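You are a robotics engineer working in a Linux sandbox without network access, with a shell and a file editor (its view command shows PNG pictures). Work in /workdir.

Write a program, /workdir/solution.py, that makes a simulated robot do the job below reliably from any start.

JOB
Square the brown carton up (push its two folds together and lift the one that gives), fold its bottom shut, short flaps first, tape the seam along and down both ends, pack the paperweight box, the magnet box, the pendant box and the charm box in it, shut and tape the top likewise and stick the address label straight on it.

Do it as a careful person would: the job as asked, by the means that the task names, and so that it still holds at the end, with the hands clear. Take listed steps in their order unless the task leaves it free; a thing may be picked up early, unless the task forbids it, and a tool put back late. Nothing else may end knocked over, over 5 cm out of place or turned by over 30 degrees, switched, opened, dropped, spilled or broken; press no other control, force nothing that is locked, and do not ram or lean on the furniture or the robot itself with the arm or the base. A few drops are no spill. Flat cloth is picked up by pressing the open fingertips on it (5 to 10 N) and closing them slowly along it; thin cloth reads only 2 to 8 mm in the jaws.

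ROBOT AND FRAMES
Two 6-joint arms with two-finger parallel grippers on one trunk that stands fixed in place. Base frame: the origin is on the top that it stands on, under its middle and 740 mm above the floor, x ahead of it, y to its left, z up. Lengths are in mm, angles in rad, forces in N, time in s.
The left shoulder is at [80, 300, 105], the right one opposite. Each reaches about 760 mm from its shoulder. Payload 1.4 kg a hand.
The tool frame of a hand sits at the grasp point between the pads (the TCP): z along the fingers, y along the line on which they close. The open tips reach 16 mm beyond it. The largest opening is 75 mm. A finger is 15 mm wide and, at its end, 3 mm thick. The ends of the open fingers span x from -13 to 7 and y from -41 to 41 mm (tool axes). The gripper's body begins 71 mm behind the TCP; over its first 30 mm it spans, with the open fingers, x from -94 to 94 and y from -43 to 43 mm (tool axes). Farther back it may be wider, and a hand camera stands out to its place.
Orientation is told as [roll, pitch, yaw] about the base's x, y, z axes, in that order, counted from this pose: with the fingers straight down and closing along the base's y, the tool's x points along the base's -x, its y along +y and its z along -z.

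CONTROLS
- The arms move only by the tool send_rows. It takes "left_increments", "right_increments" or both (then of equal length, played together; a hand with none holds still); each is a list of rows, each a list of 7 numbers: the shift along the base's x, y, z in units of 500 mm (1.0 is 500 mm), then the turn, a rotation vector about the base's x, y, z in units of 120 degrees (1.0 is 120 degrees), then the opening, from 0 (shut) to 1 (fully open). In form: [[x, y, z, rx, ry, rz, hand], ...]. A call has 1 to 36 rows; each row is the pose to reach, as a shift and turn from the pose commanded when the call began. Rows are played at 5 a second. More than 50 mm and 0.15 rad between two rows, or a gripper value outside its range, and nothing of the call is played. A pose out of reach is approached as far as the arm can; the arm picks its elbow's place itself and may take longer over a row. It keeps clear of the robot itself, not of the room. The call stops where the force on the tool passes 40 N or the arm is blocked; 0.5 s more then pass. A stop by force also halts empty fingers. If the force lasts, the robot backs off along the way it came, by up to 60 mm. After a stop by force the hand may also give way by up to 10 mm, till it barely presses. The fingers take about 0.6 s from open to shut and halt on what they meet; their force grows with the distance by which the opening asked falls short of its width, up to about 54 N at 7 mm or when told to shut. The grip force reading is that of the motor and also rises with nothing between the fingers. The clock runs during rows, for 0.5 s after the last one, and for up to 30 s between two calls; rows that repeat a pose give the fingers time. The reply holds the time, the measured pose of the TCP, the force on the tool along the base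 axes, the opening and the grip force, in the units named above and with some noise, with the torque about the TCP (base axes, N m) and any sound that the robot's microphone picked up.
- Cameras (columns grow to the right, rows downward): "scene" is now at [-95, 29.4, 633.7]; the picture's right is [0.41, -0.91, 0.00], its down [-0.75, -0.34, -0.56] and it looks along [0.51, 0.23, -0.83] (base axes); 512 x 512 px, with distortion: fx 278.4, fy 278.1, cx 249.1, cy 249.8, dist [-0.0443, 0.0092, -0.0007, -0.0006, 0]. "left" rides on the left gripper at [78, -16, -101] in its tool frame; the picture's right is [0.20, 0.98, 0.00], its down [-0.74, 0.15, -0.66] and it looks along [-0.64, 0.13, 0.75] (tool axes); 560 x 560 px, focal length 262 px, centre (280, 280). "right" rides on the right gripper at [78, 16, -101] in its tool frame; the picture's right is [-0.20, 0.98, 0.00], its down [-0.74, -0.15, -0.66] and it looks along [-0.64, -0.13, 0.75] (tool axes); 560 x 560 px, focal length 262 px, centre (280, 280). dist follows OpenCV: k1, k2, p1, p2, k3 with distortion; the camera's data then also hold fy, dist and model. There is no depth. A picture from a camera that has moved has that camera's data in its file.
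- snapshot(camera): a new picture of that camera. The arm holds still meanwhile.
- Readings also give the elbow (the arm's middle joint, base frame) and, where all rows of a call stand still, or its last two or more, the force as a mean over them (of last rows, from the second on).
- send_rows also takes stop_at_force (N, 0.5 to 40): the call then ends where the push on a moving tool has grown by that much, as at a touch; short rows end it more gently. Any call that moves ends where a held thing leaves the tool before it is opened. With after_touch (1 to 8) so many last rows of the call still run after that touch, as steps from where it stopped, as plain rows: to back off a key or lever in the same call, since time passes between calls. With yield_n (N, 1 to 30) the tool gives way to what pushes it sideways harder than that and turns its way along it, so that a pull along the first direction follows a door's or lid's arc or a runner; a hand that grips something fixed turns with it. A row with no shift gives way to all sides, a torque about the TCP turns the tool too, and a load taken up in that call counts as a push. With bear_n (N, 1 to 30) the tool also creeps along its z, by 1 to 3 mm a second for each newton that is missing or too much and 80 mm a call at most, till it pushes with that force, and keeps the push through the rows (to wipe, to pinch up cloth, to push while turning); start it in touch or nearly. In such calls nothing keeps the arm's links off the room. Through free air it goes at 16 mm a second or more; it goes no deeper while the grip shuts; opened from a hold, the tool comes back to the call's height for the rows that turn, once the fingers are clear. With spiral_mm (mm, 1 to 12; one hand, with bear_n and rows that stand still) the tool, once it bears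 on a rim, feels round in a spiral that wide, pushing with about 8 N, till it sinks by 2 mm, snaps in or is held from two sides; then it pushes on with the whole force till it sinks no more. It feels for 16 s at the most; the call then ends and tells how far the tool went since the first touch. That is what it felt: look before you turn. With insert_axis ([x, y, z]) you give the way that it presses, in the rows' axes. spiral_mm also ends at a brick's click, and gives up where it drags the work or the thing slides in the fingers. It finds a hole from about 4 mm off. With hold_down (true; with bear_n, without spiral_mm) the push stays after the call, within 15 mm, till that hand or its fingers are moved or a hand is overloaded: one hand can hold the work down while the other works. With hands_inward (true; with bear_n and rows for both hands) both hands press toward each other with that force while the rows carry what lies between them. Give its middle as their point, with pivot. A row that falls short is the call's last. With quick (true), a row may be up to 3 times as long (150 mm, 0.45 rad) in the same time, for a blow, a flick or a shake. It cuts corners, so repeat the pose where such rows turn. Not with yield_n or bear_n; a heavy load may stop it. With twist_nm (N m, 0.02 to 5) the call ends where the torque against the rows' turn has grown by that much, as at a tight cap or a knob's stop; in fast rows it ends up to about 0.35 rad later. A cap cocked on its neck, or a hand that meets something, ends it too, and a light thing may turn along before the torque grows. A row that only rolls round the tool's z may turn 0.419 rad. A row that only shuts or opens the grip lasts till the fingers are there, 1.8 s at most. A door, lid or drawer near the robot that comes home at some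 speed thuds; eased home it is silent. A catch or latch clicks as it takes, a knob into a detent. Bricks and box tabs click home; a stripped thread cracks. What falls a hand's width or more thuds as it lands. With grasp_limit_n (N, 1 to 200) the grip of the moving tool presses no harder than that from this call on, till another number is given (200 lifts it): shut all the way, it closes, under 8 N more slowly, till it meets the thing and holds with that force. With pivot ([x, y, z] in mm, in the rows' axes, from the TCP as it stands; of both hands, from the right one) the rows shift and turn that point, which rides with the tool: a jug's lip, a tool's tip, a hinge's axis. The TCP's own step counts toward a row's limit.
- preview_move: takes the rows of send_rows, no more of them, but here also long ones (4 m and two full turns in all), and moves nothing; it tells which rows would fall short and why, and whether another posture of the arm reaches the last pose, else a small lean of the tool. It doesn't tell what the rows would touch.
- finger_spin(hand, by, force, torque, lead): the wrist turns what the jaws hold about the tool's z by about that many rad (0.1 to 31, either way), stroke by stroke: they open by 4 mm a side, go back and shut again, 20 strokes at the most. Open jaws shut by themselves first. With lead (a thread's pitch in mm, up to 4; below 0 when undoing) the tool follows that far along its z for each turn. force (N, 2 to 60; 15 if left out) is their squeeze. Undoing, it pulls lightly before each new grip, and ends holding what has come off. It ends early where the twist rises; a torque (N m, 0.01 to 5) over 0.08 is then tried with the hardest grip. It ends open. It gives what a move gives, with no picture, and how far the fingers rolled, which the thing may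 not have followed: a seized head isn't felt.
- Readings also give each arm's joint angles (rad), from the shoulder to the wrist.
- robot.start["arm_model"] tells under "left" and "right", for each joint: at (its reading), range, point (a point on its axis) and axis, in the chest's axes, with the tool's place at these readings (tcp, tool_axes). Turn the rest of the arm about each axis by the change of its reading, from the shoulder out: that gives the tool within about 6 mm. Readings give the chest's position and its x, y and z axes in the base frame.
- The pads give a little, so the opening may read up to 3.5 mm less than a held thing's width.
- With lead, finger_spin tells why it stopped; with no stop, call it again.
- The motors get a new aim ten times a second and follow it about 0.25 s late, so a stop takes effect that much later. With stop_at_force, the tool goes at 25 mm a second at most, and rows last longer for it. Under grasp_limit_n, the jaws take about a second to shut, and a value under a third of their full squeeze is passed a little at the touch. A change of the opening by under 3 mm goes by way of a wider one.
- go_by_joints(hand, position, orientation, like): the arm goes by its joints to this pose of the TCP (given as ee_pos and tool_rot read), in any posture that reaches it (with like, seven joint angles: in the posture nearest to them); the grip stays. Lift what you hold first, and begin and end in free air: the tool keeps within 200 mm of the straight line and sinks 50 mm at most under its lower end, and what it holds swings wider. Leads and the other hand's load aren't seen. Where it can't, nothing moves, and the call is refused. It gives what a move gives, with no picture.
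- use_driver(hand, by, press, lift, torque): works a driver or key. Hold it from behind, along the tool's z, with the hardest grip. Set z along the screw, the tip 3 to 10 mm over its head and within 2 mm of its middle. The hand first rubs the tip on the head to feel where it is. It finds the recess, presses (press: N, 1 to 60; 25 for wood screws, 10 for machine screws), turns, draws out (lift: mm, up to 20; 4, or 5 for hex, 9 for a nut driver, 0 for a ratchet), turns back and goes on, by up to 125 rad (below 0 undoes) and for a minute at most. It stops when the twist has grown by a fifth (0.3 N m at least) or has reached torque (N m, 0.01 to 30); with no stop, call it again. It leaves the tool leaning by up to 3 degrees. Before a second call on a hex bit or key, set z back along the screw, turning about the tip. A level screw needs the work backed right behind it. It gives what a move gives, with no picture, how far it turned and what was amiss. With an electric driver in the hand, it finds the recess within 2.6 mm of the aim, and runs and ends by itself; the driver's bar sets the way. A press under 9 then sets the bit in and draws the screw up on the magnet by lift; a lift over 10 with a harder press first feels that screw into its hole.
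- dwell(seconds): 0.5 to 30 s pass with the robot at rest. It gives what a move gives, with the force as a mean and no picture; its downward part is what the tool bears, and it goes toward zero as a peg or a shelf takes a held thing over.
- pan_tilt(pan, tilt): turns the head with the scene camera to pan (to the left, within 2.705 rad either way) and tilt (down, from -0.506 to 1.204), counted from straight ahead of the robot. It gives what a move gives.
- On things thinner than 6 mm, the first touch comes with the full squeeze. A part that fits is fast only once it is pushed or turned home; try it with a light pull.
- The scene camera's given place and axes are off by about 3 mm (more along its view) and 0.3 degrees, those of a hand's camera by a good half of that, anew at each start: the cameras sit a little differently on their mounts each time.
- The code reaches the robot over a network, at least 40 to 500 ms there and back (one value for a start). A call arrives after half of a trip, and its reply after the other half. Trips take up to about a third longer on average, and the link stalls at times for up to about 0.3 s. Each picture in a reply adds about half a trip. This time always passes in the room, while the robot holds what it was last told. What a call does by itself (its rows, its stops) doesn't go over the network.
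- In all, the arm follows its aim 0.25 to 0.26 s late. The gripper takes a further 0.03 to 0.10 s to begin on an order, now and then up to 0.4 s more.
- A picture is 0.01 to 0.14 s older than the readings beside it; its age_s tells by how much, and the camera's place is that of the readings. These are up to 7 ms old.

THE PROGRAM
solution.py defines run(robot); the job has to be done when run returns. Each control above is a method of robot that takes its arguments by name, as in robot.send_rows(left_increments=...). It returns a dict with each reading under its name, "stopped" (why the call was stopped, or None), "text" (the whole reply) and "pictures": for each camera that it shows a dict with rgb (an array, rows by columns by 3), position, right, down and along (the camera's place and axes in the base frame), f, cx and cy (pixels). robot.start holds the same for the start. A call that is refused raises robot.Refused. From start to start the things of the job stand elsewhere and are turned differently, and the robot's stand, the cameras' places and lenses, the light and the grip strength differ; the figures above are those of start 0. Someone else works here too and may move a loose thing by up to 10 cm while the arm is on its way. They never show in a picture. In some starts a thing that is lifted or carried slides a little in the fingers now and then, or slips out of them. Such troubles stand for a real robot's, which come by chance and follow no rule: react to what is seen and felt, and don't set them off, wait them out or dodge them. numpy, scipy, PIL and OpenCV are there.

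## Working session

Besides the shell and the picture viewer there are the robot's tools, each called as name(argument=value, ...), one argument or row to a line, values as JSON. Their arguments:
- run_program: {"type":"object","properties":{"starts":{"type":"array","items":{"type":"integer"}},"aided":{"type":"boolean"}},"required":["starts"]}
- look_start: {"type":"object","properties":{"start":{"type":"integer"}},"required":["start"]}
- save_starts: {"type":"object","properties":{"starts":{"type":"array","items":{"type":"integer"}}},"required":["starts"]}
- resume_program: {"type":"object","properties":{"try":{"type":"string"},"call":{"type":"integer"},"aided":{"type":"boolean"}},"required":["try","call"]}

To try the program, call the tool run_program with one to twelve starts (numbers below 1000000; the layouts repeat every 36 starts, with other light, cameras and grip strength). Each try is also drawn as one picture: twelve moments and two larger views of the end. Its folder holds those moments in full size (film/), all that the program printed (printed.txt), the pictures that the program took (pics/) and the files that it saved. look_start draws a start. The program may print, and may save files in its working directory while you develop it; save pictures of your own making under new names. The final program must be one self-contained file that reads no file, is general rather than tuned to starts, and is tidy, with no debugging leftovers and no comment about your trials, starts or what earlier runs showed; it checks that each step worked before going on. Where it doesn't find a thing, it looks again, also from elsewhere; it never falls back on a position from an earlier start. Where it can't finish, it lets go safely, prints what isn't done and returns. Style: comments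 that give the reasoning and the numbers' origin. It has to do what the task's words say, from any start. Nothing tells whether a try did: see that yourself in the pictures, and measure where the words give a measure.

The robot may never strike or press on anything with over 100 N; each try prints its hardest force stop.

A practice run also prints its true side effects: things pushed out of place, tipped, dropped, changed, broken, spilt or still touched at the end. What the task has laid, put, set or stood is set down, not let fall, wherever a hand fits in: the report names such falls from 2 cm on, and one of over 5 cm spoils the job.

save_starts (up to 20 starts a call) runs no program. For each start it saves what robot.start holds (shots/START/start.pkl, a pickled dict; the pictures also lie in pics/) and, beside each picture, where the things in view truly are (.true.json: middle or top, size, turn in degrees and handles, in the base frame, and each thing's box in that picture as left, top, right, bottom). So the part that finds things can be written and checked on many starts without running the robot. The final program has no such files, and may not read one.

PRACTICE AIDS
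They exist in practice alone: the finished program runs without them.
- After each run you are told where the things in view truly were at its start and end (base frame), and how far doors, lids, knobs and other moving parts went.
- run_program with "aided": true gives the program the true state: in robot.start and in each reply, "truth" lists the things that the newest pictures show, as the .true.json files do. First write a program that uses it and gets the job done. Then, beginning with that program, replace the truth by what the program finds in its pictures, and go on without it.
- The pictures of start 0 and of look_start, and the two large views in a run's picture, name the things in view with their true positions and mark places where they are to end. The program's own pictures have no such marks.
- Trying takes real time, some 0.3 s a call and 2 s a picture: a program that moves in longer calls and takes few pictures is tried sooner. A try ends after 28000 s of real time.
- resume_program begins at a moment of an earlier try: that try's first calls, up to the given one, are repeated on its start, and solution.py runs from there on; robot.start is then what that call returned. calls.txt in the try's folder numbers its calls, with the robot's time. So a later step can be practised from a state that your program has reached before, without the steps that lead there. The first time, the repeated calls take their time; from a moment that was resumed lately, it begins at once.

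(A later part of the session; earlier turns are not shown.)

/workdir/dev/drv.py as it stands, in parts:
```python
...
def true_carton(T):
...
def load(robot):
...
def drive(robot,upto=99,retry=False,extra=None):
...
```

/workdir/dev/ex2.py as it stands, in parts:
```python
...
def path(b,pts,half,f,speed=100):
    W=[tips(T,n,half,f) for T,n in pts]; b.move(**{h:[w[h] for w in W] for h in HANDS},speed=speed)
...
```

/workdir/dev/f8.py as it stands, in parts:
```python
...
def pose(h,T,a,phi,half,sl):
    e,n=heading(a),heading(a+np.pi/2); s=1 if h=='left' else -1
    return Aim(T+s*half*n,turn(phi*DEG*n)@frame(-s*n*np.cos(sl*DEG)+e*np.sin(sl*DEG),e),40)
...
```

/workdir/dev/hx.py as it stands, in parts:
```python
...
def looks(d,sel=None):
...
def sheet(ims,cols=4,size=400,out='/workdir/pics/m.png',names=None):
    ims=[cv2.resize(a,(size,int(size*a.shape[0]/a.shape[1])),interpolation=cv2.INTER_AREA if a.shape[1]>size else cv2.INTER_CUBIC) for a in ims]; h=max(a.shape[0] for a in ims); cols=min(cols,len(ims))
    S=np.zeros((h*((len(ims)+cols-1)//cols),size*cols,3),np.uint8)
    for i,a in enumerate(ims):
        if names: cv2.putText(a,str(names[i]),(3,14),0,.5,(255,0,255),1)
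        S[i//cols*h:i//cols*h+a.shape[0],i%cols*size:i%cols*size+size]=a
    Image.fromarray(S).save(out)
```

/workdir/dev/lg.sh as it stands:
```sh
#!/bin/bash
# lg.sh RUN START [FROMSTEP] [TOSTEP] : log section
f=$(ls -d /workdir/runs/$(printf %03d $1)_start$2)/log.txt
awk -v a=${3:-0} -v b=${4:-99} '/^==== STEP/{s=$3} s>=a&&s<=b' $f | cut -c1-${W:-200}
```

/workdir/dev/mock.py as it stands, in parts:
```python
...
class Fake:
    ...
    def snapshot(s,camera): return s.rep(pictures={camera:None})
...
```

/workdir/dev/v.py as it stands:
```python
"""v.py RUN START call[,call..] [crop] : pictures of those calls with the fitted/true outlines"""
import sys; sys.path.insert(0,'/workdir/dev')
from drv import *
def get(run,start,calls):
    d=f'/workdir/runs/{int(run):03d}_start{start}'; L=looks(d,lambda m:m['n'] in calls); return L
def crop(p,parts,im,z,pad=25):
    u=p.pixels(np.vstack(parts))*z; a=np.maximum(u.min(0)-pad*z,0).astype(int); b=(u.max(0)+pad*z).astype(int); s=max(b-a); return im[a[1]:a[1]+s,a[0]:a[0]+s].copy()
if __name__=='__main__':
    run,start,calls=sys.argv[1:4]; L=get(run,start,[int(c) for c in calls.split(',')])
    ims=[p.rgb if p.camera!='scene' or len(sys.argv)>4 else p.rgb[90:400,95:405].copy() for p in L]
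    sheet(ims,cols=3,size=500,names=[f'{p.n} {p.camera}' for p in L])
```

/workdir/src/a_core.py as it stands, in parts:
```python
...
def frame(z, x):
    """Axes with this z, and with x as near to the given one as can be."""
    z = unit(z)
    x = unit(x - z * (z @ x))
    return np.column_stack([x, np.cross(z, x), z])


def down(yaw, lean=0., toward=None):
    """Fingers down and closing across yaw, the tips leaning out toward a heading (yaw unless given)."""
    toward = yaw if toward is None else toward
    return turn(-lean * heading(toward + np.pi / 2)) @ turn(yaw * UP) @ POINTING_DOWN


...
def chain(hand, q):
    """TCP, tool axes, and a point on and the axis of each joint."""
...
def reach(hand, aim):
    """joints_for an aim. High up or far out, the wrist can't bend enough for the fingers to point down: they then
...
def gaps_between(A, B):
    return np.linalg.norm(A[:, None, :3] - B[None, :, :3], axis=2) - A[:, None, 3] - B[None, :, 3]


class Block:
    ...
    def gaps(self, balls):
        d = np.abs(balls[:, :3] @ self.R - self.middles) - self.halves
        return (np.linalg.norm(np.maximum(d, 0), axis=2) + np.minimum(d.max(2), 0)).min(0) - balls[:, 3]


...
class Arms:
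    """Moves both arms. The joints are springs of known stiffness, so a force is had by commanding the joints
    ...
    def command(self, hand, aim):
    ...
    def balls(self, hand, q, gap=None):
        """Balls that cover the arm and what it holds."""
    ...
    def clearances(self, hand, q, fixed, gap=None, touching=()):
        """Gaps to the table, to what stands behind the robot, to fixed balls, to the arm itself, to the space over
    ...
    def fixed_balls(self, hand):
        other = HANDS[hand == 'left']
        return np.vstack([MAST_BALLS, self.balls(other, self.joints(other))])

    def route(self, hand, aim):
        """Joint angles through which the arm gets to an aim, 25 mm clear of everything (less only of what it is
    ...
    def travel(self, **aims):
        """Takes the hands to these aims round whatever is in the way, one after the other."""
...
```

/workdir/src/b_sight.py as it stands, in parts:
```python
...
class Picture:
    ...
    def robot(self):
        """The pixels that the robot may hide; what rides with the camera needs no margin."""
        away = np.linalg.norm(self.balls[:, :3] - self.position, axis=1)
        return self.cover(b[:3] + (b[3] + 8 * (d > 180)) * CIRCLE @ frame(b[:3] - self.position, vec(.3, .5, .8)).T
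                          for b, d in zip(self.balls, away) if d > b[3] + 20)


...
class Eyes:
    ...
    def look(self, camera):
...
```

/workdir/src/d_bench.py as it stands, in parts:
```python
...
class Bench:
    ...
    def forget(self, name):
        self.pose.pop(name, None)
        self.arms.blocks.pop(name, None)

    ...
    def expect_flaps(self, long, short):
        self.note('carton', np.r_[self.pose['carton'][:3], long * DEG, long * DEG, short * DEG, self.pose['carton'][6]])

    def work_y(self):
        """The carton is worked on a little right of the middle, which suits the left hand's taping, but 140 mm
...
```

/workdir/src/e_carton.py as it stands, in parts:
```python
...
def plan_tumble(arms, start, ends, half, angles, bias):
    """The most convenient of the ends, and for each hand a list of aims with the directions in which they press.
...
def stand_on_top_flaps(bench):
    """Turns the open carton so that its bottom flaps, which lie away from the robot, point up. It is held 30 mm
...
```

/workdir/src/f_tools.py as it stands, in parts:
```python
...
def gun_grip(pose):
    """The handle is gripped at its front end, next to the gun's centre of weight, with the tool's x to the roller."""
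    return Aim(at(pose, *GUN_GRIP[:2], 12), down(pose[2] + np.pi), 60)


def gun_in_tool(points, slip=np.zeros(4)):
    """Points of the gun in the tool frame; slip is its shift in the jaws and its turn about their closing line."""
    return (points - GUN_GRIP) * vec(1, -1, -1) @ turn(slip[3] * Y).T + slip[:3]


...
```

```bash
cd /workdir && for s in 0 1 2 3 8 10 19 28 32 34; do echo $s $(dev/lg.sh 88 $s 5 5 | grep SEE | sed 's/.*carton//' | cut -c1-120) '||' $(dev/lg.sh 88 $s 10 10 | grep "SEE fold" | sed 's/.*th=//'); done; W=170 dev/lg.sh 88 3 2 2 | grep -E "SEE|FAIL" | head -5;  W=170 dev/lg.sh 88 3 7 7 | sed -n 12,24p; W=170 dev/lg.sh 88 4 0 1 | grep -v "get_bear" | head -14; W=190 dev/lg.sh 88 16 3 4 | head -36
```

```text
0 [306. -61.] [86. -1. 1. 85. -2.] ov 0.99 | true [307. -62. 122.] a=-94 ez=[ -0. -0. -100.] th=87 lb=87 rb=91 || 87 bb=90 fb=90 lt=68 rb=90 rt=91
1 [306. -46.] [83. -3. 3. 85. -2.] ov 0.98 | true [306. -45. 122.] a=-97 ez=[ -0. -0. -100.] th=87 lb=87 rb=87 || 87 bb=90 fb=90 lt=69 rb=90 rt=91
2 [306. -47.] [84. -2. 2. 85. -2.] ov 0.99 | true [307. -47. 122.] a=-96 ez=[ -0. -0. -100.] th=87 lb=97 rb=98 ||
3 [303. -65.] [87. -0. -0. 85. -3.] ov 0.99 | true [304. -68. 122.] a=-93 ez=[ -0. -0. -100.] th=87 lb=84 rb=91 ||
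8 [303. -49.] [84. -1. -1. 85. -3.] ov 0.99 | true [305. -48. 122.] a=-96 ez=[ -0. -0. -100.] th=87 lb=84 rb=92 || 87 bb=90 fb=90 lt=68 rb=90 rt=91
10 [306. -87.] [87. -3. 2. 85. -3.] ov 0.98 | true [305. -85. 122.] a=-93 ez=[ -0. -0. -100.] th=87 lb=97 rb=99 ||
19 [303. -42.] [84. -1. 0. 85. -3.] ov 0.99 | true [305. -43. 122.] a=-96 ez=[ -0. -0. -100.] th=87 lb=85 rb=91 ||
28 [301. -51.] [84. 4. -1. 85. -3.] ov 0.99 | true [306. -53. 119.] a=-96 ez=[ -3. -0. -100.] th=87 lb=80 rb=91 ||
32 [301. -79.] [85. -2. 1. 85. -3.] ov 0.99 | true [302. -80. 122.] a=-95 ez=[ -0. -0. -100.] th=87 lb=85 rb=87 ||
34 [303. -42.] [85. -1. 2. 85. -3.] ov 0.99 | true [304. -42. 122.] a=-95 ez=[ -0. -0. -100.] th=87 lb=99 rb=100 || 87 bb=90 fb=90 lt=68 rb=90 rt=92
99 SEE lay_flat_carton:75 carton [ 171. -212.] [191.] ov 0.97 | true [ 172. -214.    8.] a=11 ez=[ 19. -98.   0.] th=2 
113 SEE lay_flat_carton:75 carton [304. -91.] [150.] ov 0.98 | true [302. -93.   7.] a=-30 ez=[-50. -87.  -0.] th=2 
127 SEE lay_flat_carton:75 carton [301. -86.] [109.] ov 0.98 | true [300. -86.   7.] a=-71 ez=[-94. -33.   0.] th=2 
FAILED lay_flat_carton:99 drag:12 travel:445 route:406 Trouble: the right hand has no room at [ 407. -118.   85.]
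132 SEE  label [239. 289.] [-25.] ov 0.85 | true [239.0, 286.0, 75.0] 65.0 tilt 0
242 348s hold_shut:110 R [356 -28 226] off[0 -1 -6] 1d F[3 4 4] g75
243 349s hold_shut:110 R [355 -27 227] off[-0 -2 -5] 1d F[1 1 0] g75
244 353s hold_shut:111 R [348 -31 166] off[-7 -6 -8] 3d F[1 1 15] g52
246 SEE hold_shut:114 carton [295. -40.] [12. 90. 90. 90. -2.] ov 0.97 | true [293. -42. 121.] a=-169 ez=[   0.   -0. -100.] th=87 bb=90 fb=90 lb=90
  >> 247 stopped in row 22 (left hand): the arm was blocked; the commanded pose is now the measured one
FAILED tape:199 roll_tape:139 travel:448 move:296 play:335 Trouble: a move ended early (stopped in row 22 (left hand): the arm was blocked; the commanded pose is now the 
While taping the bottom: a move ended early (stopped in row 22 (left hand): the arm was blocked; the commanded pose is now the measured one).
249 363s  L [107 -91 365] off[-0 -0 0] 0d F[0 0 -6] g22
250 364s  R [387 10 221] off[30 27 40] 13d F[0 0 -3] g65
251 365s  R [376 -3 268] off[30 33 47] 15d F[1 2 -1] g65
254 373s put_gun:68 L [351 503 114] off[-1 2 2] 2d F[-4 -2 -6] g22
255 375s put_gun:69 L [354 506 40] off[2 5 8] 2d F[0 1 -3] g22
256 376s put_gun:69 L [351 501 35] off[0 5 3] 1d F[2 1 -3] g22
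==== STEP 0 finding the things
   gun [191. 534.] [-179.] | [192.0, 535.0, 29.0] 180.0 tilt 0
   label [256. 676.] [-1.] | [258.0, 675.0, 75.0] 90.0 tilt 0
   paperweight box [162. -94.] [1. 0.] | [161.0, -94.0, 28.0] -88.0 tilt 0
   magnet box [ 161. -194.] [-6.  0.] | [159.0, -194.0, 28.0] -96.0 tilt 0
   pendant box [260. -95.] [-1.  0.] | [261.0, -96.0, 28.0] -93.0 tilt 0
   charm box [ 263. -195.] [2. 0.] | [259.0, -196.0, 28.0] -85.0 tilt 0
   board [550. -82.] [43.] | [210.0, -145.0, 4.0] -91.0 tilt 0
   carton [225. 282.] [90.] | [227. 280.   6.] a=-90 ez=[-100.    0.    0.] th=2 
CHECKPOINT before step 1 making room call 74 t 118.7 cpu 17
==== STEP 1 making room
75 SEE slide_board:33 paperweight box [165. -95.] [1. 0.] ov 0.88 | true [161.0, -94.0, 28.0] -88.0 tilt 0
76 SEE slide_board:33 magnet box [ 164. -197.] [-7.  0.] ov 0.90 | true [159.0, -194.0, 28.0] -96.0 tilt 0
77 SEE slide_board:33 pendant box [265. -96.] [0. 0.] ov 0.92 | true [261.0, -96.0, 28.0] -93.0 tilt 0
==== STEP 3 squaring the carton up
109 147s open_carton:109 L [284 -81 59] off[-1 -1 -4] 1d F[3 -3 -0] g6
110 148s open_carton:109 R [289 -449  65] off[3 -2 3] 1d F[0 0 1] g0
111 150s open_carton:110 L [285 -81 27] off[0 -1 4] 1d F[-0 -0 1] g6 R [287 -448  26] off[1 -1 4] 1d F[0 0 1] g0
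112 150s open_carton:110 L [284 -80 26] off[-0 -2 3] 1d F[1 -2 0] g6 R [286 -447  25] off[1 -2 3] 0d F[3 -2 1] g0
113 CONFIRM carton [ 284. -263.] [90.] ov 0.97 was [ 285. -263.] [90.]
114 152s open_carton:112 L [280 -74  1] off[-4 4 -2] 2d F[-1 2 5] g6 R [287 -448  3] off[3 -3 1] 1d F[0 -2 1] g0
115 154s open_carton:118 L [280 -74  1] off[-0 0 -0] 1d F[-0 -0 2] g5 R [291 -422  0] off[4 -9 -3] 1d F[2 -5 0] g0
116 155s open_carton:120 R [290 -423  -1] off[-2 -1 -1] 1d F[-1 2 4] g0
117 156s open_carton:135 L [279 -78  5] off[-1 -4 3] 1d F[1 8 2] g5 R [289 -421  -0] off[-0 2 1] 1d F[0 -6 8] g0
118 157s open_carton:137 L [277 -76 19] off[-3 -2 -7] 1d F[0 8 -3] g5 R [287 -417  0] off[-3 5 1] 1d F[1 -8 6] g0
119 158s open_carton:137 L [278 -78 24] off[-2 -4 -2] 1d F[-0 13 -1] g5 R [287 -417  1] off[-2 6 2] 1d F[-1 -12  5] g0
120 159s open_carton:140 L [279 -96 72] off[-1 -4 -3] 2d F[0 11 2] g6 R [288 -417  1] off[-2 6 2] 1d F[-1 -9 0] g0
121 162s open_carton:142 L [280 -14 138] off[-1 -6 -7] 0d F[-0 1 -0] g6 R [287 -206  7] off[-3 10 8] 4d F[3 -5 -3] g0
122 164s set_creases:159 L [288 -29 127] off[-3 7 -8] 1d F[-1 4 2] g30
123 166s set_creases:161 R [289 -343 110] off[-1 3 1] 1d F[-2 4 -1] g0
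124 168s set_creases:162 L [291 -111  95] off[1 1 3] 1d F[-1 4 2] g30
125 172s set_creases:163 L [277 32 198] off[1 -1 -7] 1d F[1 -0 -1] g30
126 SEE square_up:170 carton [ 287. -129.] [87. 80.] ov 0.97 | true [ 286. -117.   73.] a=-92 ez=[-100.    4.   -0.] th=80 
CHECKPOINT before step 4 standing it bottom up call 127 t 173.3 cpu 23
==== STEP 4 standing it bottom up
tumble [(102, 'left', 120, -90, 14, -75), (102, 'left', 135, -90, 14, -75), (137, 'left', 135, -90, 14, -95), (153, 'left', 120, -90, 20, -75)]
128 178s tumble:233 L [291 25 114] off[-3 1 -1] 1d F[-5 0 -1] g50
129 179s tumble:233 R [283 -245  93] off[1 -3 -1] 1d F[2 -4 1] g0
130 180s tumble:234 L [292 14 113] off[-1 4 0] 1d F[-0 0 0] g50 R [284 -231  94] off[2 -3 -1] 1d F[3 -4 1] g0
131 180s tumble:234 L [292 10 113] off[-3 4 -0] 0d F[-4 2 -2] g50 R [283 -228  95] off[2 -3 -2] 1d F[1 -2 -0] g0
132 CONFIRM carton [ 287. -129.] [88. 80.] ov 0.97 was [ 287. -129.] [87. 80.]
133 182s tumble:236 L [292 -1 115] off[-0 3 3] 0d F[-1 4 1] g50 R [287 -216  98] off[4 -2 2] 1d F[2 -6 1] g0
134 182s tumble:238 L [292 -4 117] off[-1 -3 5] 1d F[-3 7 0] g50 R [285 -214 100] off[2 3 4] 1d F[1 -6 -1] g0
135 189s tumble:241 L [259 24 160] off[-7 -10 14] 4d F[2 2 1] g50 R [281 -172 154] off[-2 9 8] 3d F[3 -5 1] g0
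136 190s tumble:243 L [259 16 154] off[-7 -18 36] 8d F[0 2 1] g50 R [278 -172 127] off[-4 8 10] 3d F[0 -2 0] g0
137 192s tumble:244 L [264 62 135] off[0 -2 2] 1d F[-0 -3 -0] g50 R [283 -210 130] off[-2 0 -2] 1d F[-3 4 -2] g0
FAILED stand_on_top_flaps:256 tumble:245 check:25 Trouble: the carton has slipped from the hands
While standing it bottom up: the carton has slipped from the hands.
138 193s  L [264 63 135] off[-0 0 0] 0d F[0 -0 0] g62
139 194s  R [283 -210 131] off[-0 0 -0] 0d F[-0 2 -1] g12
```

View /workdir/runs/088_start16/film.png

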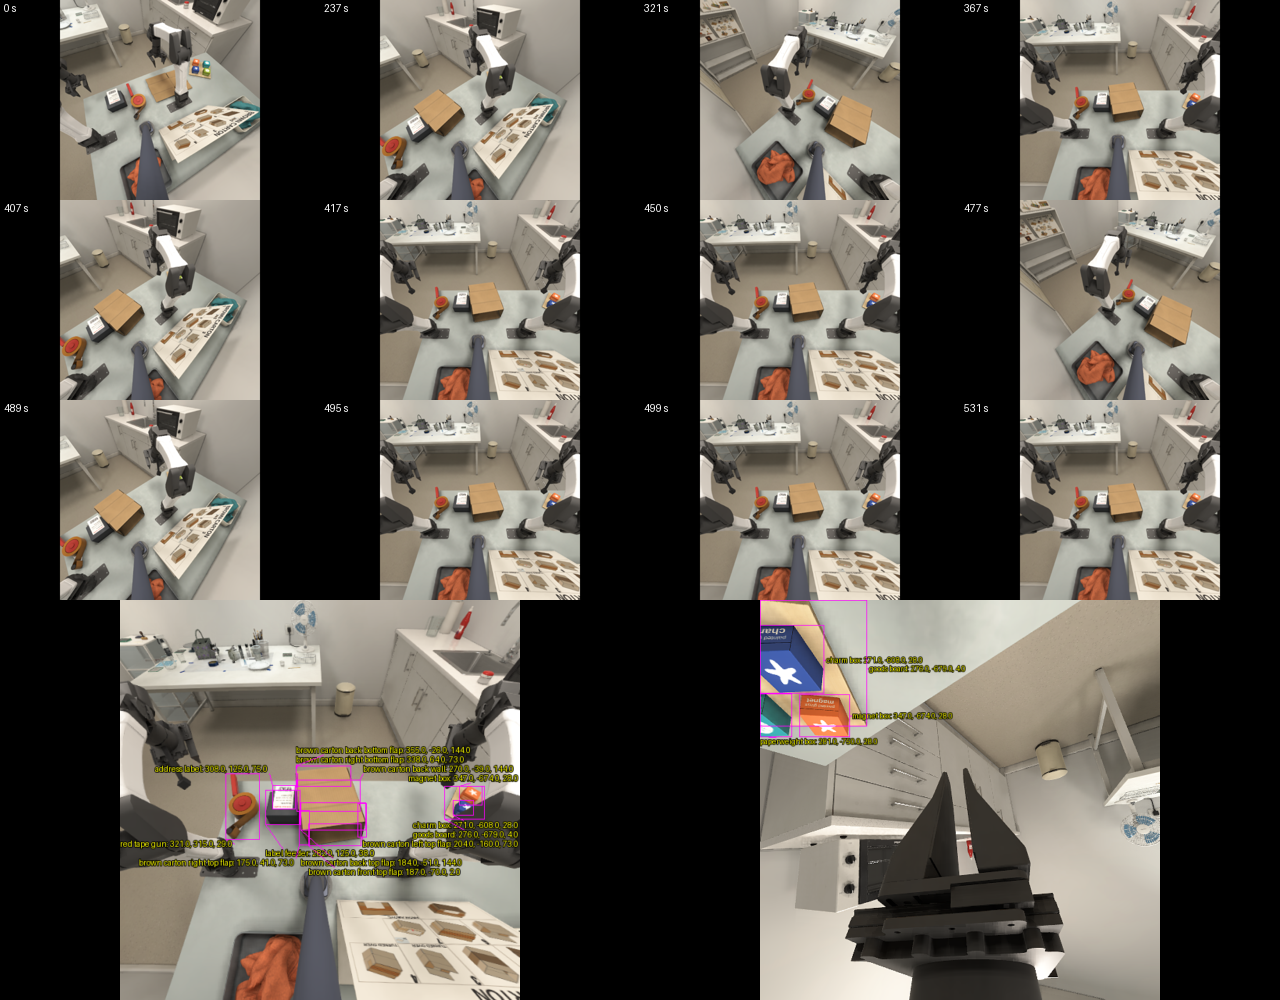

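```bash
cd /workdir && for s in 16 32 10 0 3; do echo "-- $s"; W=170 dev/lg.sh 88 $s 3 4 | grep -E "SEE square|^tumble|tumble:2(38|41|43)|SEE stand" | head -$([ $s = 16 ] && echo 14 || echo 6) | cut -c1-175; done
```

```text
-- 16
126 SEE square_up:170 carton [ 287. -129.] [87. 80.] ov 0.97 | true [ 286. -117.   73.] a=-92 ez=[-100.    4.   -0.] th=80 
tumble [(102, 'left', 120, -90, 14, -75), (102, 'left', 135, -90, 14, -75), (137, 'left', 135, -90, 14, -95), (153, 'left', 120, -90, 20, -75)]
134 182s tumble:238 L [292 -4 117] off[-1 -3 5] 1d F[-3 7 0] g50 R [285 -214 100] off[2 3 4] 1d F[1 -6 -1] g0
135 189s tumble:241 L [259 24 160] off[-7 -10 14] 4d F[2 2 1] g50 R [281 -172 154] off[-2 9 8] 3d F[3 -5 1] g0
136 190s tumble:243 L [259 16 154] off[-7 -18 36] 8d F[0 2 1] g50 R [278 -172 127] off[-4 8 10] 3d F[0 -2 0] g0
tumble [(103, 'left', 120, -90, 14, -75), (154, 'left', 120, -90, 20, -75), (156, 'left', 120, -90, 14, -95), (174, 'left', 120, -90, 20, -95)]
196 265s tumble:238 L [260 62 115] off[-0 -2 3] 1d F[-3 7 -2] g50 R [286 -148  98] off[-1 1 2] 1d F[2 -8 1] g0
197 271s tumble:241 L [259 23 157] off[-7 -9 11] 4d F[3 3 -0] g50 R [280 -171 155] off[-3 9 9] 3d F[3 -4 1] g0
198 272s tumble:243 L [259 16 149] off[-7 -18 32] 8d F[0 3 2] g50 R [279 -172 128] off[-4 8 10] 3d F[0 -2 1] g0
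tumble [(103, 'left', 120, -90, 14, -75), (154, 'left', 120, -90, 20, -75), (156, 'left', 120, -90, 14, -95), (174, 'left', 120, -90, 20, -95)]
258 346s tumble:238 L [259 60 114] off[-1 -1 2] 1d F[-2 6 0] g50 R [293 -149  98] off[0 1 2] 1d F[3 -8 0] g0
259 352s tumble:241 L [258 22 158] off[-9 -10 12] 4d F[-0 2 -2] g50 R [280 -170 154] off[-3 10 9] 3d F[3 -3 1] g0
260 354s tumble:243 L [259 16 148] off[-7 -17 30] 7d F[-0 4 2] g50 R [279 -172 128] off[-4 8 11] 3d F[1 -3 1] g0
tumble [(103, 'left', 120, -90, 14, -75), (154, 'left', 120, -90, 20, -75), (156, 'left', 120, -90, 14, -95), (174, 'left', 120, -90, 20, -95)]
-- 32
126 SEE square_up:170 carton [ 300. -108.] [89. 79.] ov 0.96 | true [300. -93.  73.] a=-90 ez=[-100.    1.   -0.] th=80 
tumble [(120, 'left', 135, -90, 14, -69), (153, 'right', 195, -90, -20, -49), (171, 'left', 135, -90, 20, -69), (210, 'right', 195, -90, -14, -49)]
134 189s tumble:238 L [304 19 116] off[1 -4 3] 1d F[3 6 2] g50 R [297 -190  97] off[-2 3 2] 1d F[-1 -6 -2] g0
135 196s tumble:241 L [269 33 160] off[3 -7 15] 4d F[1 5 -1] g50 R [280 -172 147] off[-3 3 1] 2d F[2 -6 -0] g0
136 197s tumble:243 L [268 32 138] off[2 -8 21] 4d F[0 5 2] g50 R [279 -172 121] off[-4 3 3] 1d F[-0 -6 0] g0
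140 SEE stand_on_top_flaps:260 carton [300. -68.] [88. -1.  1. -0. -0.] ov 0.99 | true [301. -68. 122.] a=-92 ez=[  -0.    0. -100.] th=90 
-- 10
148 SEE square_up:170 carton [ 317. -133.] [89. 81.] ov 0.96 | true [ 315. -119.   73.] a=-91 ez=[-100.    2.   -0.] th=81 
tumble [(102, 'left', 135, -90, 14, -71), (137, 'left', 135, -90, 14, -91), (153, 'left', 135, -90, 20, -71), (154, 'left', 135, -90, 20, -91)]
156 238s tumble:238 L [321 -8 117] off[1 -3 4] 1d F[-0 6 1] g50 R [314 -218 100] off[-1 3 4] 1d F[0 -6 1] g0
157 245s tumble:241 L [269 35 155] off[3 -3 10] 3d F[-0 6 -4] g50 R [281 -174 147] off[-2 3 2] 1d F[3 -6 1] g0
158 246s tumble:243 L [268 34 132] off[2 -4 15] 3d F[0 6 2] g50 R [278 -175 120] off[-4 3 3] 1d F[-0 -6 -0] g0
162 SEE stand_on_top_flaps:260 carton [305. -72.] [89. -2.  2. -0.  1.] ov 0.99 | true [304. -71. 122.] a=-91 ez=[   0.    0. -100.] th=91 
-- 0
132 SEE square_up:170 carton [292.  38.] [91. 82.] ov 0.98 | true [291.  48.  73.] a=-89 ez=[-100.   -2.    0.] th=79 
tumble [(79, 'left', 210, -90, 14, -48), (80, 'left', 195, -90, 14, -28), (80, 'left', 195, -90, 14, -48), (81, 'left', 210, -90, 14, -28)]
140 198s tumble:238 L [288 159 114] off[-1 -0 2] 1d F[1 2 1] g50 R [289 -50 99] off[-5 3 3] 2d F[2 -6 -0] g0
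142 207s tumble:241 L [268 58 144] off[1 -1 -1] 1d F[-4 4 -2] g50 R [280 -149 150] off[-3 5 5] 2d F[3 -7 1] g0
143 209s tumble:243 L [270 57 120] off[4 -1 3] 1d F[0 5 2] g50 R [277 -149 124] off[-5 5 6] 2d F[1 -4 -1] g0
147 SEE stand_on_top_flaps:260 carton [305. -47.] [88. -0.  1. -1.  0.] ov 0.99 | true [307. -48. 122.] a=-92 ez=[   0.   -0. -100.] th=90 
-- 3
185 SEE square_up:170 carton [307. -94.] [92. 80.] ov 0.97 | true [304. -85.  73.] a=-88 ez=[-100.   -4.   -0.] th=80 
tumble [(71, 'left', 150, -90, 14, -50), (85, 'left', 165, -90, 14, -50), (94, 'left', 165, -90, 14, -30), (111, 'right', 195, -90, -14, -30)]
193 253s tumble:238 L [302 29 112] off[0 -3 -1] 1d F[1 2 1] g50 R [308 -179  99] off[-2 3 3] 1d F[1 -4 -2] g0
194 261s tumble:241 L [271 54 149] off[5 -2 4] 1d F[-0 4 2] g50 R [280 -151 149] off[-3 5 4] 2d F[1 -5 1] g0
195 266s tumble:243 L [268 55 126] off[2 -5 9] 3d F[0 7 -3] g50 R [279 -152 122] off[-4 4 4] 1d F[1 -5 -0] g0
199 SEE stand_on_top_flaps:260 carton [304. -51.] [88. -0.  0. -1. -2.] ov 0.99 | true [304. -54. 122.] a=-92 ez=[   0.   -0. -100.] th=88 
```

```bash
cd /workdir && cat > solution.py <<'E'
import sys; sys.path.insert(0,'/workdir/dev')
from drv import *
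def extra(b):
    f=Arms.follow
    def slow(s,*stages,**o):
        for st in stages:
            f(s,st,**o); b.eyes.look('scene'); print('    T',s.robot.n,true_carton(s.robot.fresh))
    Arms.follow=slow
    stand_on_top_flaps(b)
def run(robot): drive(robot,extra=extra)
E
cat > /tmp/r3.py <<'E'
import sys; sys.path.insert(0,'/workdir/dev')
from drv import *
import dv
def ckp(run,start,step):
    for f in glob.glob(f'/workdir/runs/{run:03d}_start{start}/ck_*.pkl'):
        c=pickle.load(open(f,'rb'))
        if c[1]==step: BASE.update(c[4]); return c[0]
if __name__=='__main__':
  for S in (3,0,10,32):
    b=ckp(88,S,7); A=b.arms
    A.play=lambda rows:(A.sent.update({h:r[-1][0] for h,r in rows.items()}), log.append(rows)); log=[]
    A.joints=lambda h:A.sent[h]
    g=gun_grip(b.pose['gun']); b.forget('gun'); A.aim['left']=g.but(110*UP,gap=0); A.sent['left']=A.command('left',A.aim['left']); A.held['left']=GUN_BALLS
    top,a,e,n=b.box(); A.aim['right']=Aim(top + 60 * e, down(a + 50 * DEG, 36 * DEG), 52, 0*UP, vec(7, 0, 16)); A.sent['right']=A.command('right',A.aim['right']); b.expect_flaps(90,90)
    aim=Aim(top -151 * e + 40 * UP, frame(-n, -np.cos(95 * DEG) * e - np.sin(95 * DEG) * UP), 0, 0*X, gun_in_tool(GUN_ROLLER))
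    print(S,'detour',len(A.route('left',aim))); A.travel(left=aim); fx=A.fixed_balls('left')
    R=log[-1]['left']
    print([ (i,int(A.clearances('left',q,fx)[2])) for i,(q,g) in enumerate(R)][::2]); print([tuple(chain('left',q)[0].round().astype(int).tolist()) for q,g in R[::5]])
    if S==3:
        B=A.balls('left',R[20][0]); G=gaps_between(B,fx); i,j=np.unravel_index(G.argmin(),G.shape); print(i,len(B),j,len(fx),B[i],fx[j])
E
python3 /tmp/r3.py
```

```text
3 detour 2
[(0, 211), (2, 211), (4, 211), (6, 204), (8, 141), (10, 101), (12, 81), (14, 73), (16, 53), (18, 42), (20, 34), (22, 55), (24, 84)]
[(371, 480, 150), (431, 337, 224), (396, 190, 310), (292, 113, 385), (230, 0, 421), (101, -73, 392)]
9 53 19 54 [265.9  24.2 242.   16. ] [323.9 -21.5 232.4  24. ]
0 detour 2
[(0, 209), (2, 209), (4, 209), (6, 209), (8, 154), (10, 106), (12, 84), (14, 74), (16, 37), (18, 31), (20, 27), (22, 66), (24, 67)]
[(248, 527, 148), (373, 404, 221), (379, 223, 313), (289, 96, 389), (220, -21, 411)]
10 detour 2
[(0, 216), (2, 216), (4, 216), (6, 174), (8, 130), (10, 98), (12, 95), (14, 77), (16, 73), (18, 41), (20, 41), (22, 41), (24, 55), (26, 41)]
[(363, 338, 144), (402, 252, 195), (388, 150, 277), (317, 81, 367), (254, -18, 414), (139, -122, 398)]
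32 detour 2
[(0, 209), (2, 209), (4, 194), (6, 149), (8, 108), (10, 83), (12, 83), (14, 73), (16, 72), (18, 45), (20, 43), (22, 43), (24, 69), (26, 67)]
[(343, 341, 144), (381, 261, 195), (368, 166, 276), (303, 105, 362), (246, 10, 410), (134, -91, 397)]
```

resume_program(
  try="088_start16",
  call=127,
  aided=true,
)

```text
start 16: the program ran to its end; ended at 206 s after 36 calls; force stops 0; side effects: none; picture: runs/089_start16/film.png
truly, at the start (base frame, mm): paperweight box middle [281.0, -750.0, 28.0], turned 52.0 degrees; brown carton inside top [302.0, -388.0, 74.0], turned 87.0 degrees; magnet box middle [347.0, -674.0, 28.0], turned 44.0 degrees; pendant box middle [205.0, -684.0, 28.0], turned 47.0 degrees; charm box middle [271.0, -608.0, 28.0], turned 55.0 degrees; address label middle [308.0, 125.0, 75.0], turned 90.0 degrees; brown carton back bottom flap middle [350.0, -250.0, 11.0], turned to 0.0 degrees (shut 90.0, open 0.0); brown carton front bottom flap middle [343.0, -390.0, 2.0], turned to 0.0 degrees (shut 90.0, open 0.0); brown carton left bottom flap middle [338.0, -420.0, 8.0], turned to 0.0 degrees (shut 90.0, open 0.0); brown carton back wall middle [264.0, -246.0, 11.0], turned to 178.0 degrees (shut 90.0, open 0.0); brown carton left wall middle [256.0, -416.0, 8.0], turned to 2.0 degrees (shut 90.0, open 0.0); label feeder middle [282.0, 125.0, 38.0], turned 90.0 degrees; brown carton back top flap middle [178.0, -242.0, 11.0], turned to 0.0 degrees (shut 90.0, open 0.0); brown carton front top flap middle [171.0, -381.0, 2.0], turned to 0.0 degrees (shut 90.0, open 0.0); brown carton left top flap middle [173.0, -412.0, 8.0], turned to 0.0 degrees (shut 90.0, open 0.0); red tape gun middle [242.0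, -15.0, 29.0], turned 180.0 degrees
truly, at the end (base frame, mm): paperweight box middle [281.0, -750.0, 28.0], turned 52.0 degrees; magnet box middle [347.0, -674.0, 28.0], turned 44.0 degrees; charm box middle [271.0, -608.0, 28.0], turned 55.0 degrees; address label middle [308.0, 125.0, 75.0], turned 90.0 degrees; red tape gun middle [321.0, 315.0, 29.0], turned -160.0 degrees; brown carton left top flap middle [209.0, -161.0, 74.0], turned to 1.2 degrees (shut 90.0, open 0.0); label feeder middle [282.0, 125.0, 38.0], turned 90.0 degrees; goods board middle [276.0, -679.0, 4.0], turned 49.0 degrees; brown carton back wall middle [275.0, -46.0, 145.0], turned to 92.2 degrees (shut 90.0, open 0.0); brown carton back top flap middle [189.0, -59.0, 145.0], turned to 0.5 degrees (shut 90.0, open 0.0); brown carton right bottom flap middle [341.0, 64.0, 73.0], turned to 0.4 degrees (shut 90.0, open 0.0); brown carton back bottom flap middle [360.0, -33.0, 145.0], turned to 0.0 degrees (shut 90.0, open 0.0); brown carton right wall middle [259.0, 52.0, 74.0], turned to 87.8 degrees (shut 90.0, open 0.0); brown carton right top flap middle [178.0, 39.0, 73.0], turned to 0.1 degrees (shut 90.0, open 0.0); brown carton front top flap middle [190.0, -64.0, 2.0], turned to 1.1 degrees (shut 90.0, open 0.0)
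truly, parts that move: brown carton back bottom flap turns from 90 (shut) to 0 (open) degrees: 0 at the start, 0 to 0 on the way, 0 at the end; brown carton front bottom flap turns from 90 (shut) to 0 (open) degrees: 0 at the start, -0.1 to 1.3 on the way, 1.2 at the end; brown carton left bottom flap turns from 90 (shut) to 0 (open) degrees: 0 at the start, 0 to 0.5 on the way, 0.4 at the end; brown carton back wall turns from 90 (shut) to 0 (open) degrees: 178 at the start, 45 to 178 on the way, 92.2 at the end; brown carton left wall turns from 90 (shut) to 0 (open) degrees: 2 at the start, 2 to 135 on the way, 87.8 at the end; brown carton back top flap turns from 90 (shut) to 0 (open) degrees: 0 at the start, 0 to 0.6 on the way, 0.5 at the end; brown carton front top flap turns from 90 (shut) to 0 (open) degrees: 0 at the start, 0 to 1.1 on the way, 1.1 at the end; brown carton left top flap turns from 90 (shut) to 0 (open) degrees: 0 at the start, 0 to 5.9 on the way, 1.2 at the end
```

```bash
cd /workdir && grep -E "tumble:|  T " runs/089_start16/log.txt | cut -c1-150 | sed -n 5,40p; python3 - <<'E'
import sys; sys.path.insert(0,'dev')
from v import *
L=[p for p in looks('/workdir/runs/089_start16') if p.camera=='scene']
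sel=[L[i] for i in (2,4,6,8,10,12)]
sheet([p.rgb[130:340,130:340].copy() for p in sel],cols=3,size=430,names=[p.n for p in sel])
E
```

```text
133 182s tumble:236 L [292 -1 115] off[-0 3 3] 0d F[1 4 0] g50 R [288 -216  98] off[5 -2 2] 1d F[2 -7 1] g0
    T 134 [ 289. -115.   73.] a=-91 ez=[-100.    1.   -0.] th=81 
135 183s tumble:238 L [294 -5 117] off[2 -4 5] 2d F[-3 5 -0] g50 R [282 -214 100] off[-1 3 4] 1d F[1 -6 1] g0
    T 136 [ 287. -109.   74.] a=-93 ez=[-100.    5.   -0.] th=90 
137 184s tumble:241 L [296 -6 135] off[3 -4 -2] 1d F[1 4 -2] g50 R [278 -212 120] off[-6 4 -1] 3d F[-0 -4 -2] g0
    T 138 [ 285. -106.   93.] a=-95 ez=[-100.    8.    1.] th=95 
139 186s tumble:241 L [315 27 183] off[6 -2 -0] 1d F[2 3 1] g50 R [352 -172 171] off[-9 6 4] 2d F[-4 -4 -3] g0
    T 140 [331. -67. 144.] a=-79 ez=[-98. -19.   1.] th=100 
141 188s tumble:241 L [313 27 187] off[6 -1 4] 1d F[-2 5 -0] g50 R [354 -171 172] off[-9 6 5] 2d F[-3 -3 -2] g0
    T 142 [339. -64. 149.] a=-79 ez=[-95. -19. -25.] th=99 
143 189s tumble:241 L [311 28 184] off[6 -1 2] 2d F[-0 5 -3] g50 R [355 -171 173] off[-9 6 5] 2d F[-2 -4 -2] g0
    T 144 [347. -64. 151.] a=-80 ez=[-85. -18. -50.] th=100 
145 190s tumble:241 L [309 25 194] off[6 -4 13] 3d F[1 5 2] g50 R [358 -171 173] off[-8 5 4] 3d F[-2 -4 -2] g0
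    T 146 [353. -61. 162.] a=-80 ez=[-70. -11. -70.] th=101 
147 191s tumble:241 L [301 21 192] off[-0 -8 13] 3d F[2 2 3] g50 R [360 -171 175] off[-7 5 4] 2d F[-5 -2 -3] g0
    T 148 [349. -61. 163.] a=-82 ez=[-54.  -3. -84.] th=104 
149 193s tumble:241 L [299 22 186] off[-2 -5 9] 1d F[-2 2 2] g50 R [360 -170 178] off[-8 6 5] 2d F[-2 -3 -2] g0
    T 150 [352. -60. 167.] a=-81 ez=[-32.   0. -95.] th=103 
151 194s tumble:241 L [295 20 184] off[-6 -6 9] 3d F[-1 3 1] g50 R [360 -168 181] off[-8 8 6] 3d F[-2 -1 -2] g0
    T 152 [311. -78. 125.] a=-74 ez=[-96. -23.  15.] th=106 
153 196s tumble:241 L [260 23 161] off[-7 -10 15] 4d F[2 4 1] g50 R [282 -173 155] off[-1 8 9] 3d F[4 -6 2] g0
    T 154 [261. -68. 100.] a=-89 ez=[-100.   -1.    0.] th=112 
155 197s tumble:243 L [259 16 153] off[-7 -19 36] 8d F[-0 3 2] g50 R [278 -172 127] off[-5 8 10] 3d F[1 -3 1] g0
    T 156 [275. -65.  94.] a=-81 ez=[-99. -16.  -0.] th=120 
157 198s tumble:244 L [267 29 135] off[1 -5 15] 3d F[1 1 2] g50 R [282 -182 116] off[-1 -1 -4] 1d F[-1 -2 -2] g0
    T 158 [278. -64.  72.] a=-81 ez=[-99. -15.   0.] th=102 
159 199s tumble:244 L [264 62 138] off[0 -2 5] 1d F[-0 -3 -0] g50 R [283 -210 130] off[-2 0 -3] 1d F[-2 2 -2] g0
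    T 160 [275. -49.  74.] a=-81 ez=[-99. -15.   0.] th=88 
```

View /workdir/pics/m.png

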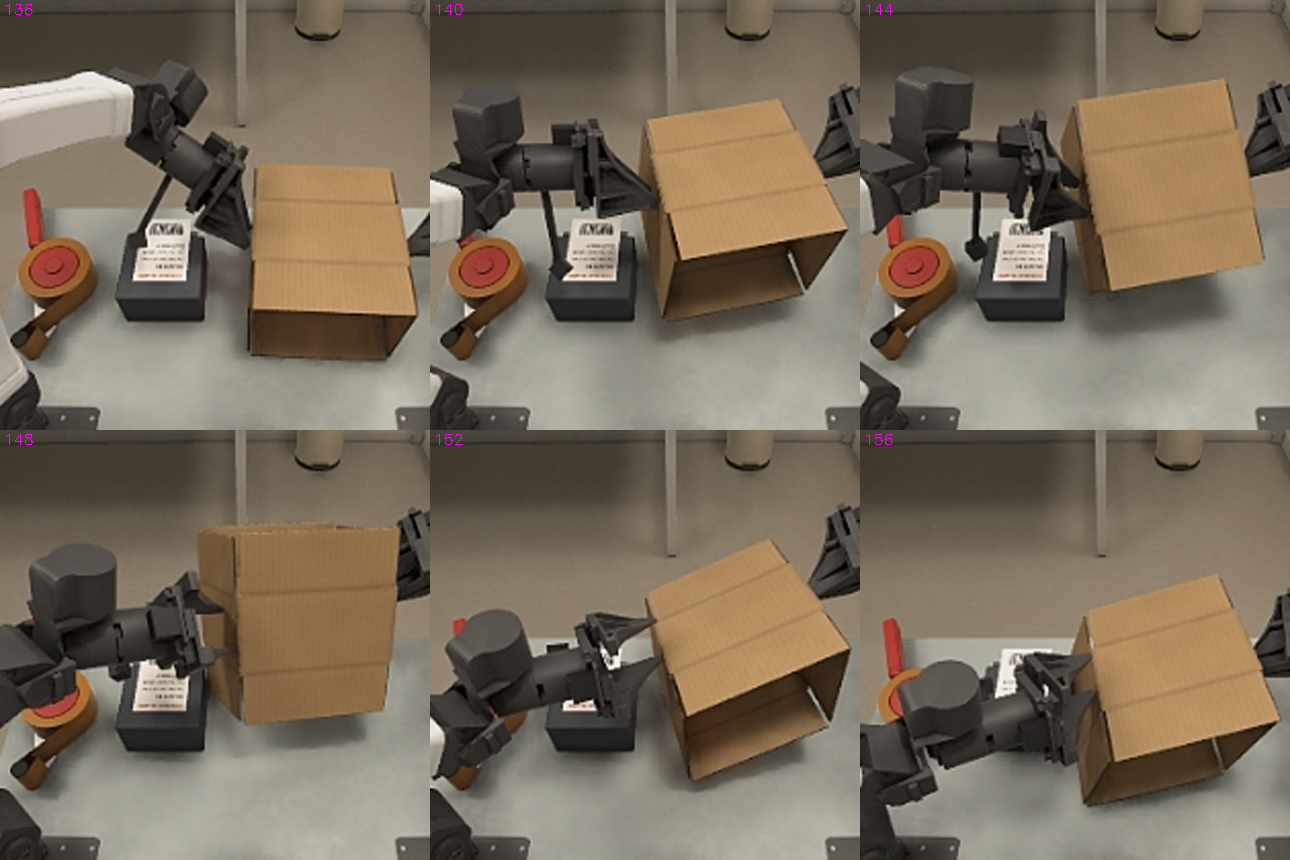

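```bash
cd /workdir && cp /tmp/r3.py dev/ck.py && sed -i '/^if __name__/,$d' dev/ck.py && cat > /tmp/t.py <<'E'
import sys; sys.path.insert(0,'/workdir/dev')
from ck import *
for S in (16,32,10,3):
    b=ckp(88,S,4); A=b.arms
    x,y,a,slope=b.pose['carton']; z=104; over=z-73.5
    ends=[vec(305-over,b.work_y()+dy,OPEN/2,0) for dy in (0,-20)]
    end,ways=plan_tumble(A,vec(*at((x,y,a),z/np.tan(slope),0,z),a-np.pi/2),ends,103.5,[-90],16)
    print(S,b.pose['label'])
    for k,(aim,_) in enumerate(ways['left']):
        if k<4 or k in(6,7): continue
        q,m=reach('left',aim); B=A.balls('left',q,50); g=A.blocks['label'].gaps(B); i=g.argmin(); g2=A.blocks['gun'].gaps(B); j=g2.argmin()
        print('  ',k,aim.p.round(),'z',aim.R[:,2].round(2)*100,'label',i,round(g[i]),B[i].round(),'gun',j,round(g2[j]),B[j].round(),'m',round(m,2),q.round(2)*10)
E
python3 /tmp/t.py | grep -v ^tumble
```

```text
16 [308.6 124.9  -0. ]
   4 [305.  27. 182.] z [ 22. -90. -37.] label 20 53 [253. 168. 150.  22.] gun 36 54 [ 55. 301.  50.  46.] m 0.8 [-5.4 -3.3 22.5  1.8  7.2  3.6]
   5 [304.  26. 181.] z [ 32. -88. -36.] label 20 48 [260. 170. 145.  22.] gun 36 54 [ 55. 301.  50.  46.] m 0.71 [-6.3 -4.3 23.5  0.9  5.5  5.2]
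   8 [302.  24. 175.] z [ 37. -93.  -8.] label 20 31 [315. 171. 128.  22.] gun 36 54 [ 55. 301.  50.  46.] m 0.25 [-7.1 -4.9 28.  -6.5  4.8 10.9]
   9 [266.  31. 146.] z [ 32. -93. -19.] label 20 18 [286. 181. 115.  22.] gun 36 54 [ 55. 301.  50.  46.] m 0.19 [-7.9 -6.4 28.6 -4.5  4.4 11.7]
   10 [266.  32. 120.] z [ 50. -82. -29.] label 20 10 [256. 186. 107.  22.] gun 20 43 [256. 186. 107.  22.] m 0.19 [-10.2  -5.9  28.6  -4.1   0.1  11.3]
32 [322.9 151.1  -0. ]
   4 [306.  31. 182.] z [ 20. -97. -15.] label 20 27 [240. 158. 124.  22.] gun 36 23 [ 73. 298.  50.  46.] m 0.53 [-4.2 -3.9 25.2 -3.   9.3 -0.6]
   5 [304.  32. 181.] z [ 22. -90. -37.] label 20 52 [251. 174. 149.  22.] gun 36 23 [ 73. 298.  50.  46.] m 0.74 [-5.4 -4.2 23.1  2.   7.1  3.6]
   8 [302.  30. 175.] z [ 35. -93. -11.] label 20 20 [301. 173. 117.  22.] gun 36 23 [ 73. 298.  50.  46.] m 0.28 [-6.8 -6.2 27.7 -4.5  5.3  8.6]
   9 [266.  38. 146.] z [ 41. -82. -41.] label 20 38 [252. 192. 135.  22.] gun 36 23 [ 73. 298.  50.  46.] m 0.41 [-9.6 -7.1 26.4  0.6  1.3  9.4]
   10 [266.  38. 120.] z [ 41. -82. -41.] label 20 13 [252. 192. 110.  22.] gun 36 23 [ 73. 298.  50.  46.] m 0.32 [-9.6 -6.9 27.3 -0.5  1.3  9.4]
10 [332.3 147.7   0.3]
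   4 [306.  29. 182.] z [ 20. -97. -15.] label 20 27 [240. 155. 124.  22.] gun 36 40 [ 72. 305.  50.  46.] m 0.54 [-4.6 -3.7 25.1 -3.3  8.9 -0.7]
   5 [304.  30. 181.] z [ 22. -90. -37.] label 20 52 [251. 171. 149.  22.] gun 36 40 [ 72. 305.  50.  46.] m 0.75 [-5.8 -4.  23.   1.7  6.8  3.3]
   8 [302.  28. 175.] z [ 35. -93. -11.] label 20 20 [301. 171. 117.  22.] gun 36 40 [ 72. 305.  50.  46.] m 0.3 [-7.2 -5.8 27.6 -4.8  4.9  8.5]
   9 [266.  36. 146.] z [ 41. -82. -41.] label 20 38 [252. 189. 135.  22.] gun 36 40 [ 72. 305.  50.  46.] m 0.43 [-9.9 -6.7 26.3  0.3  1.1  9.3]
   10 [266.  36. 120.] z [ 41. -82. -41.] label 20 13 [252. 189. 110.  22.] gun 36 40 [ 72. 305.  50.  46.] m 0.34 [-9.9 -6.4 27.2 -0.9  1.1  9.3]
3 [239.3 289.1  -0.4]
   4 [306.  50. 182.] z [ 16. -98. -14.] label 35 19 [ 96. 293. 105.  36.] gun 36 116 [ 77. 299.  50.  46.] m 0.46 [-3.1 -3.7 25.3 -3.  10.7 -2.7]
   5 [304.  50. 181.] z [ 20. -97. -15.] label 35 19 [ 96. 292. 105.  36.] gun 36 116 [ 77. 299.  50.  46.] m 0.5 [-3.6 -4.5 25.5 -2.5  9.9 -0.3]
   8 [302.  49. 175.] z [ 31. -94. -14.] label 35 19 [ 94. 289. 105.  36.] gun 36 116 [ 77. 299.  50.  46.] m 0.33 [-5.5 -6.7 27.3 -3.1  6.9  6.4]
   9 [266.  54. 146.] z [  -3. -100.    6.] label 35 19 [ 96. 293. 105.  36.] gun 36 116 [ 77. 299.  50.  46.] m 0.08 [ -3.3  -2.1  29.7 -13.9  12.7   3.3]
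   10 [266.  57. 120.] z [ 29. -82. -50.] label 20 19 [250. 211. 114.  22.] gun 36 116 [ 77. 299.  50.  46.] m 0.45 [-7.8 -6.8 26.   2.1  3.9  8.5]
```

```bash
cd /workdir && cat > solution.py <<'E'
def run(robot):
    print(robot.start['text'][:1500])
    robot.snapshot(camera='scene'); robot.snapshot(camera='left'); r=robot.snapshot(camera='right')
    print([(t['name'],t.get('centre'),t.get('yaw'),t.get('tilt')) for t in r['truth'] if 'gun' in t['name'] or t['name']=='brown carton'])
E
sed -n 245,249p runs/088_start3/calls.txt | cut -c1-200
```

```text
245 354.6 s pan_tilt
246 354.7 s snapshot
247 360.6 s send_rows
248 361.4 s go_by_joints
249 362.6 s send_rows
```

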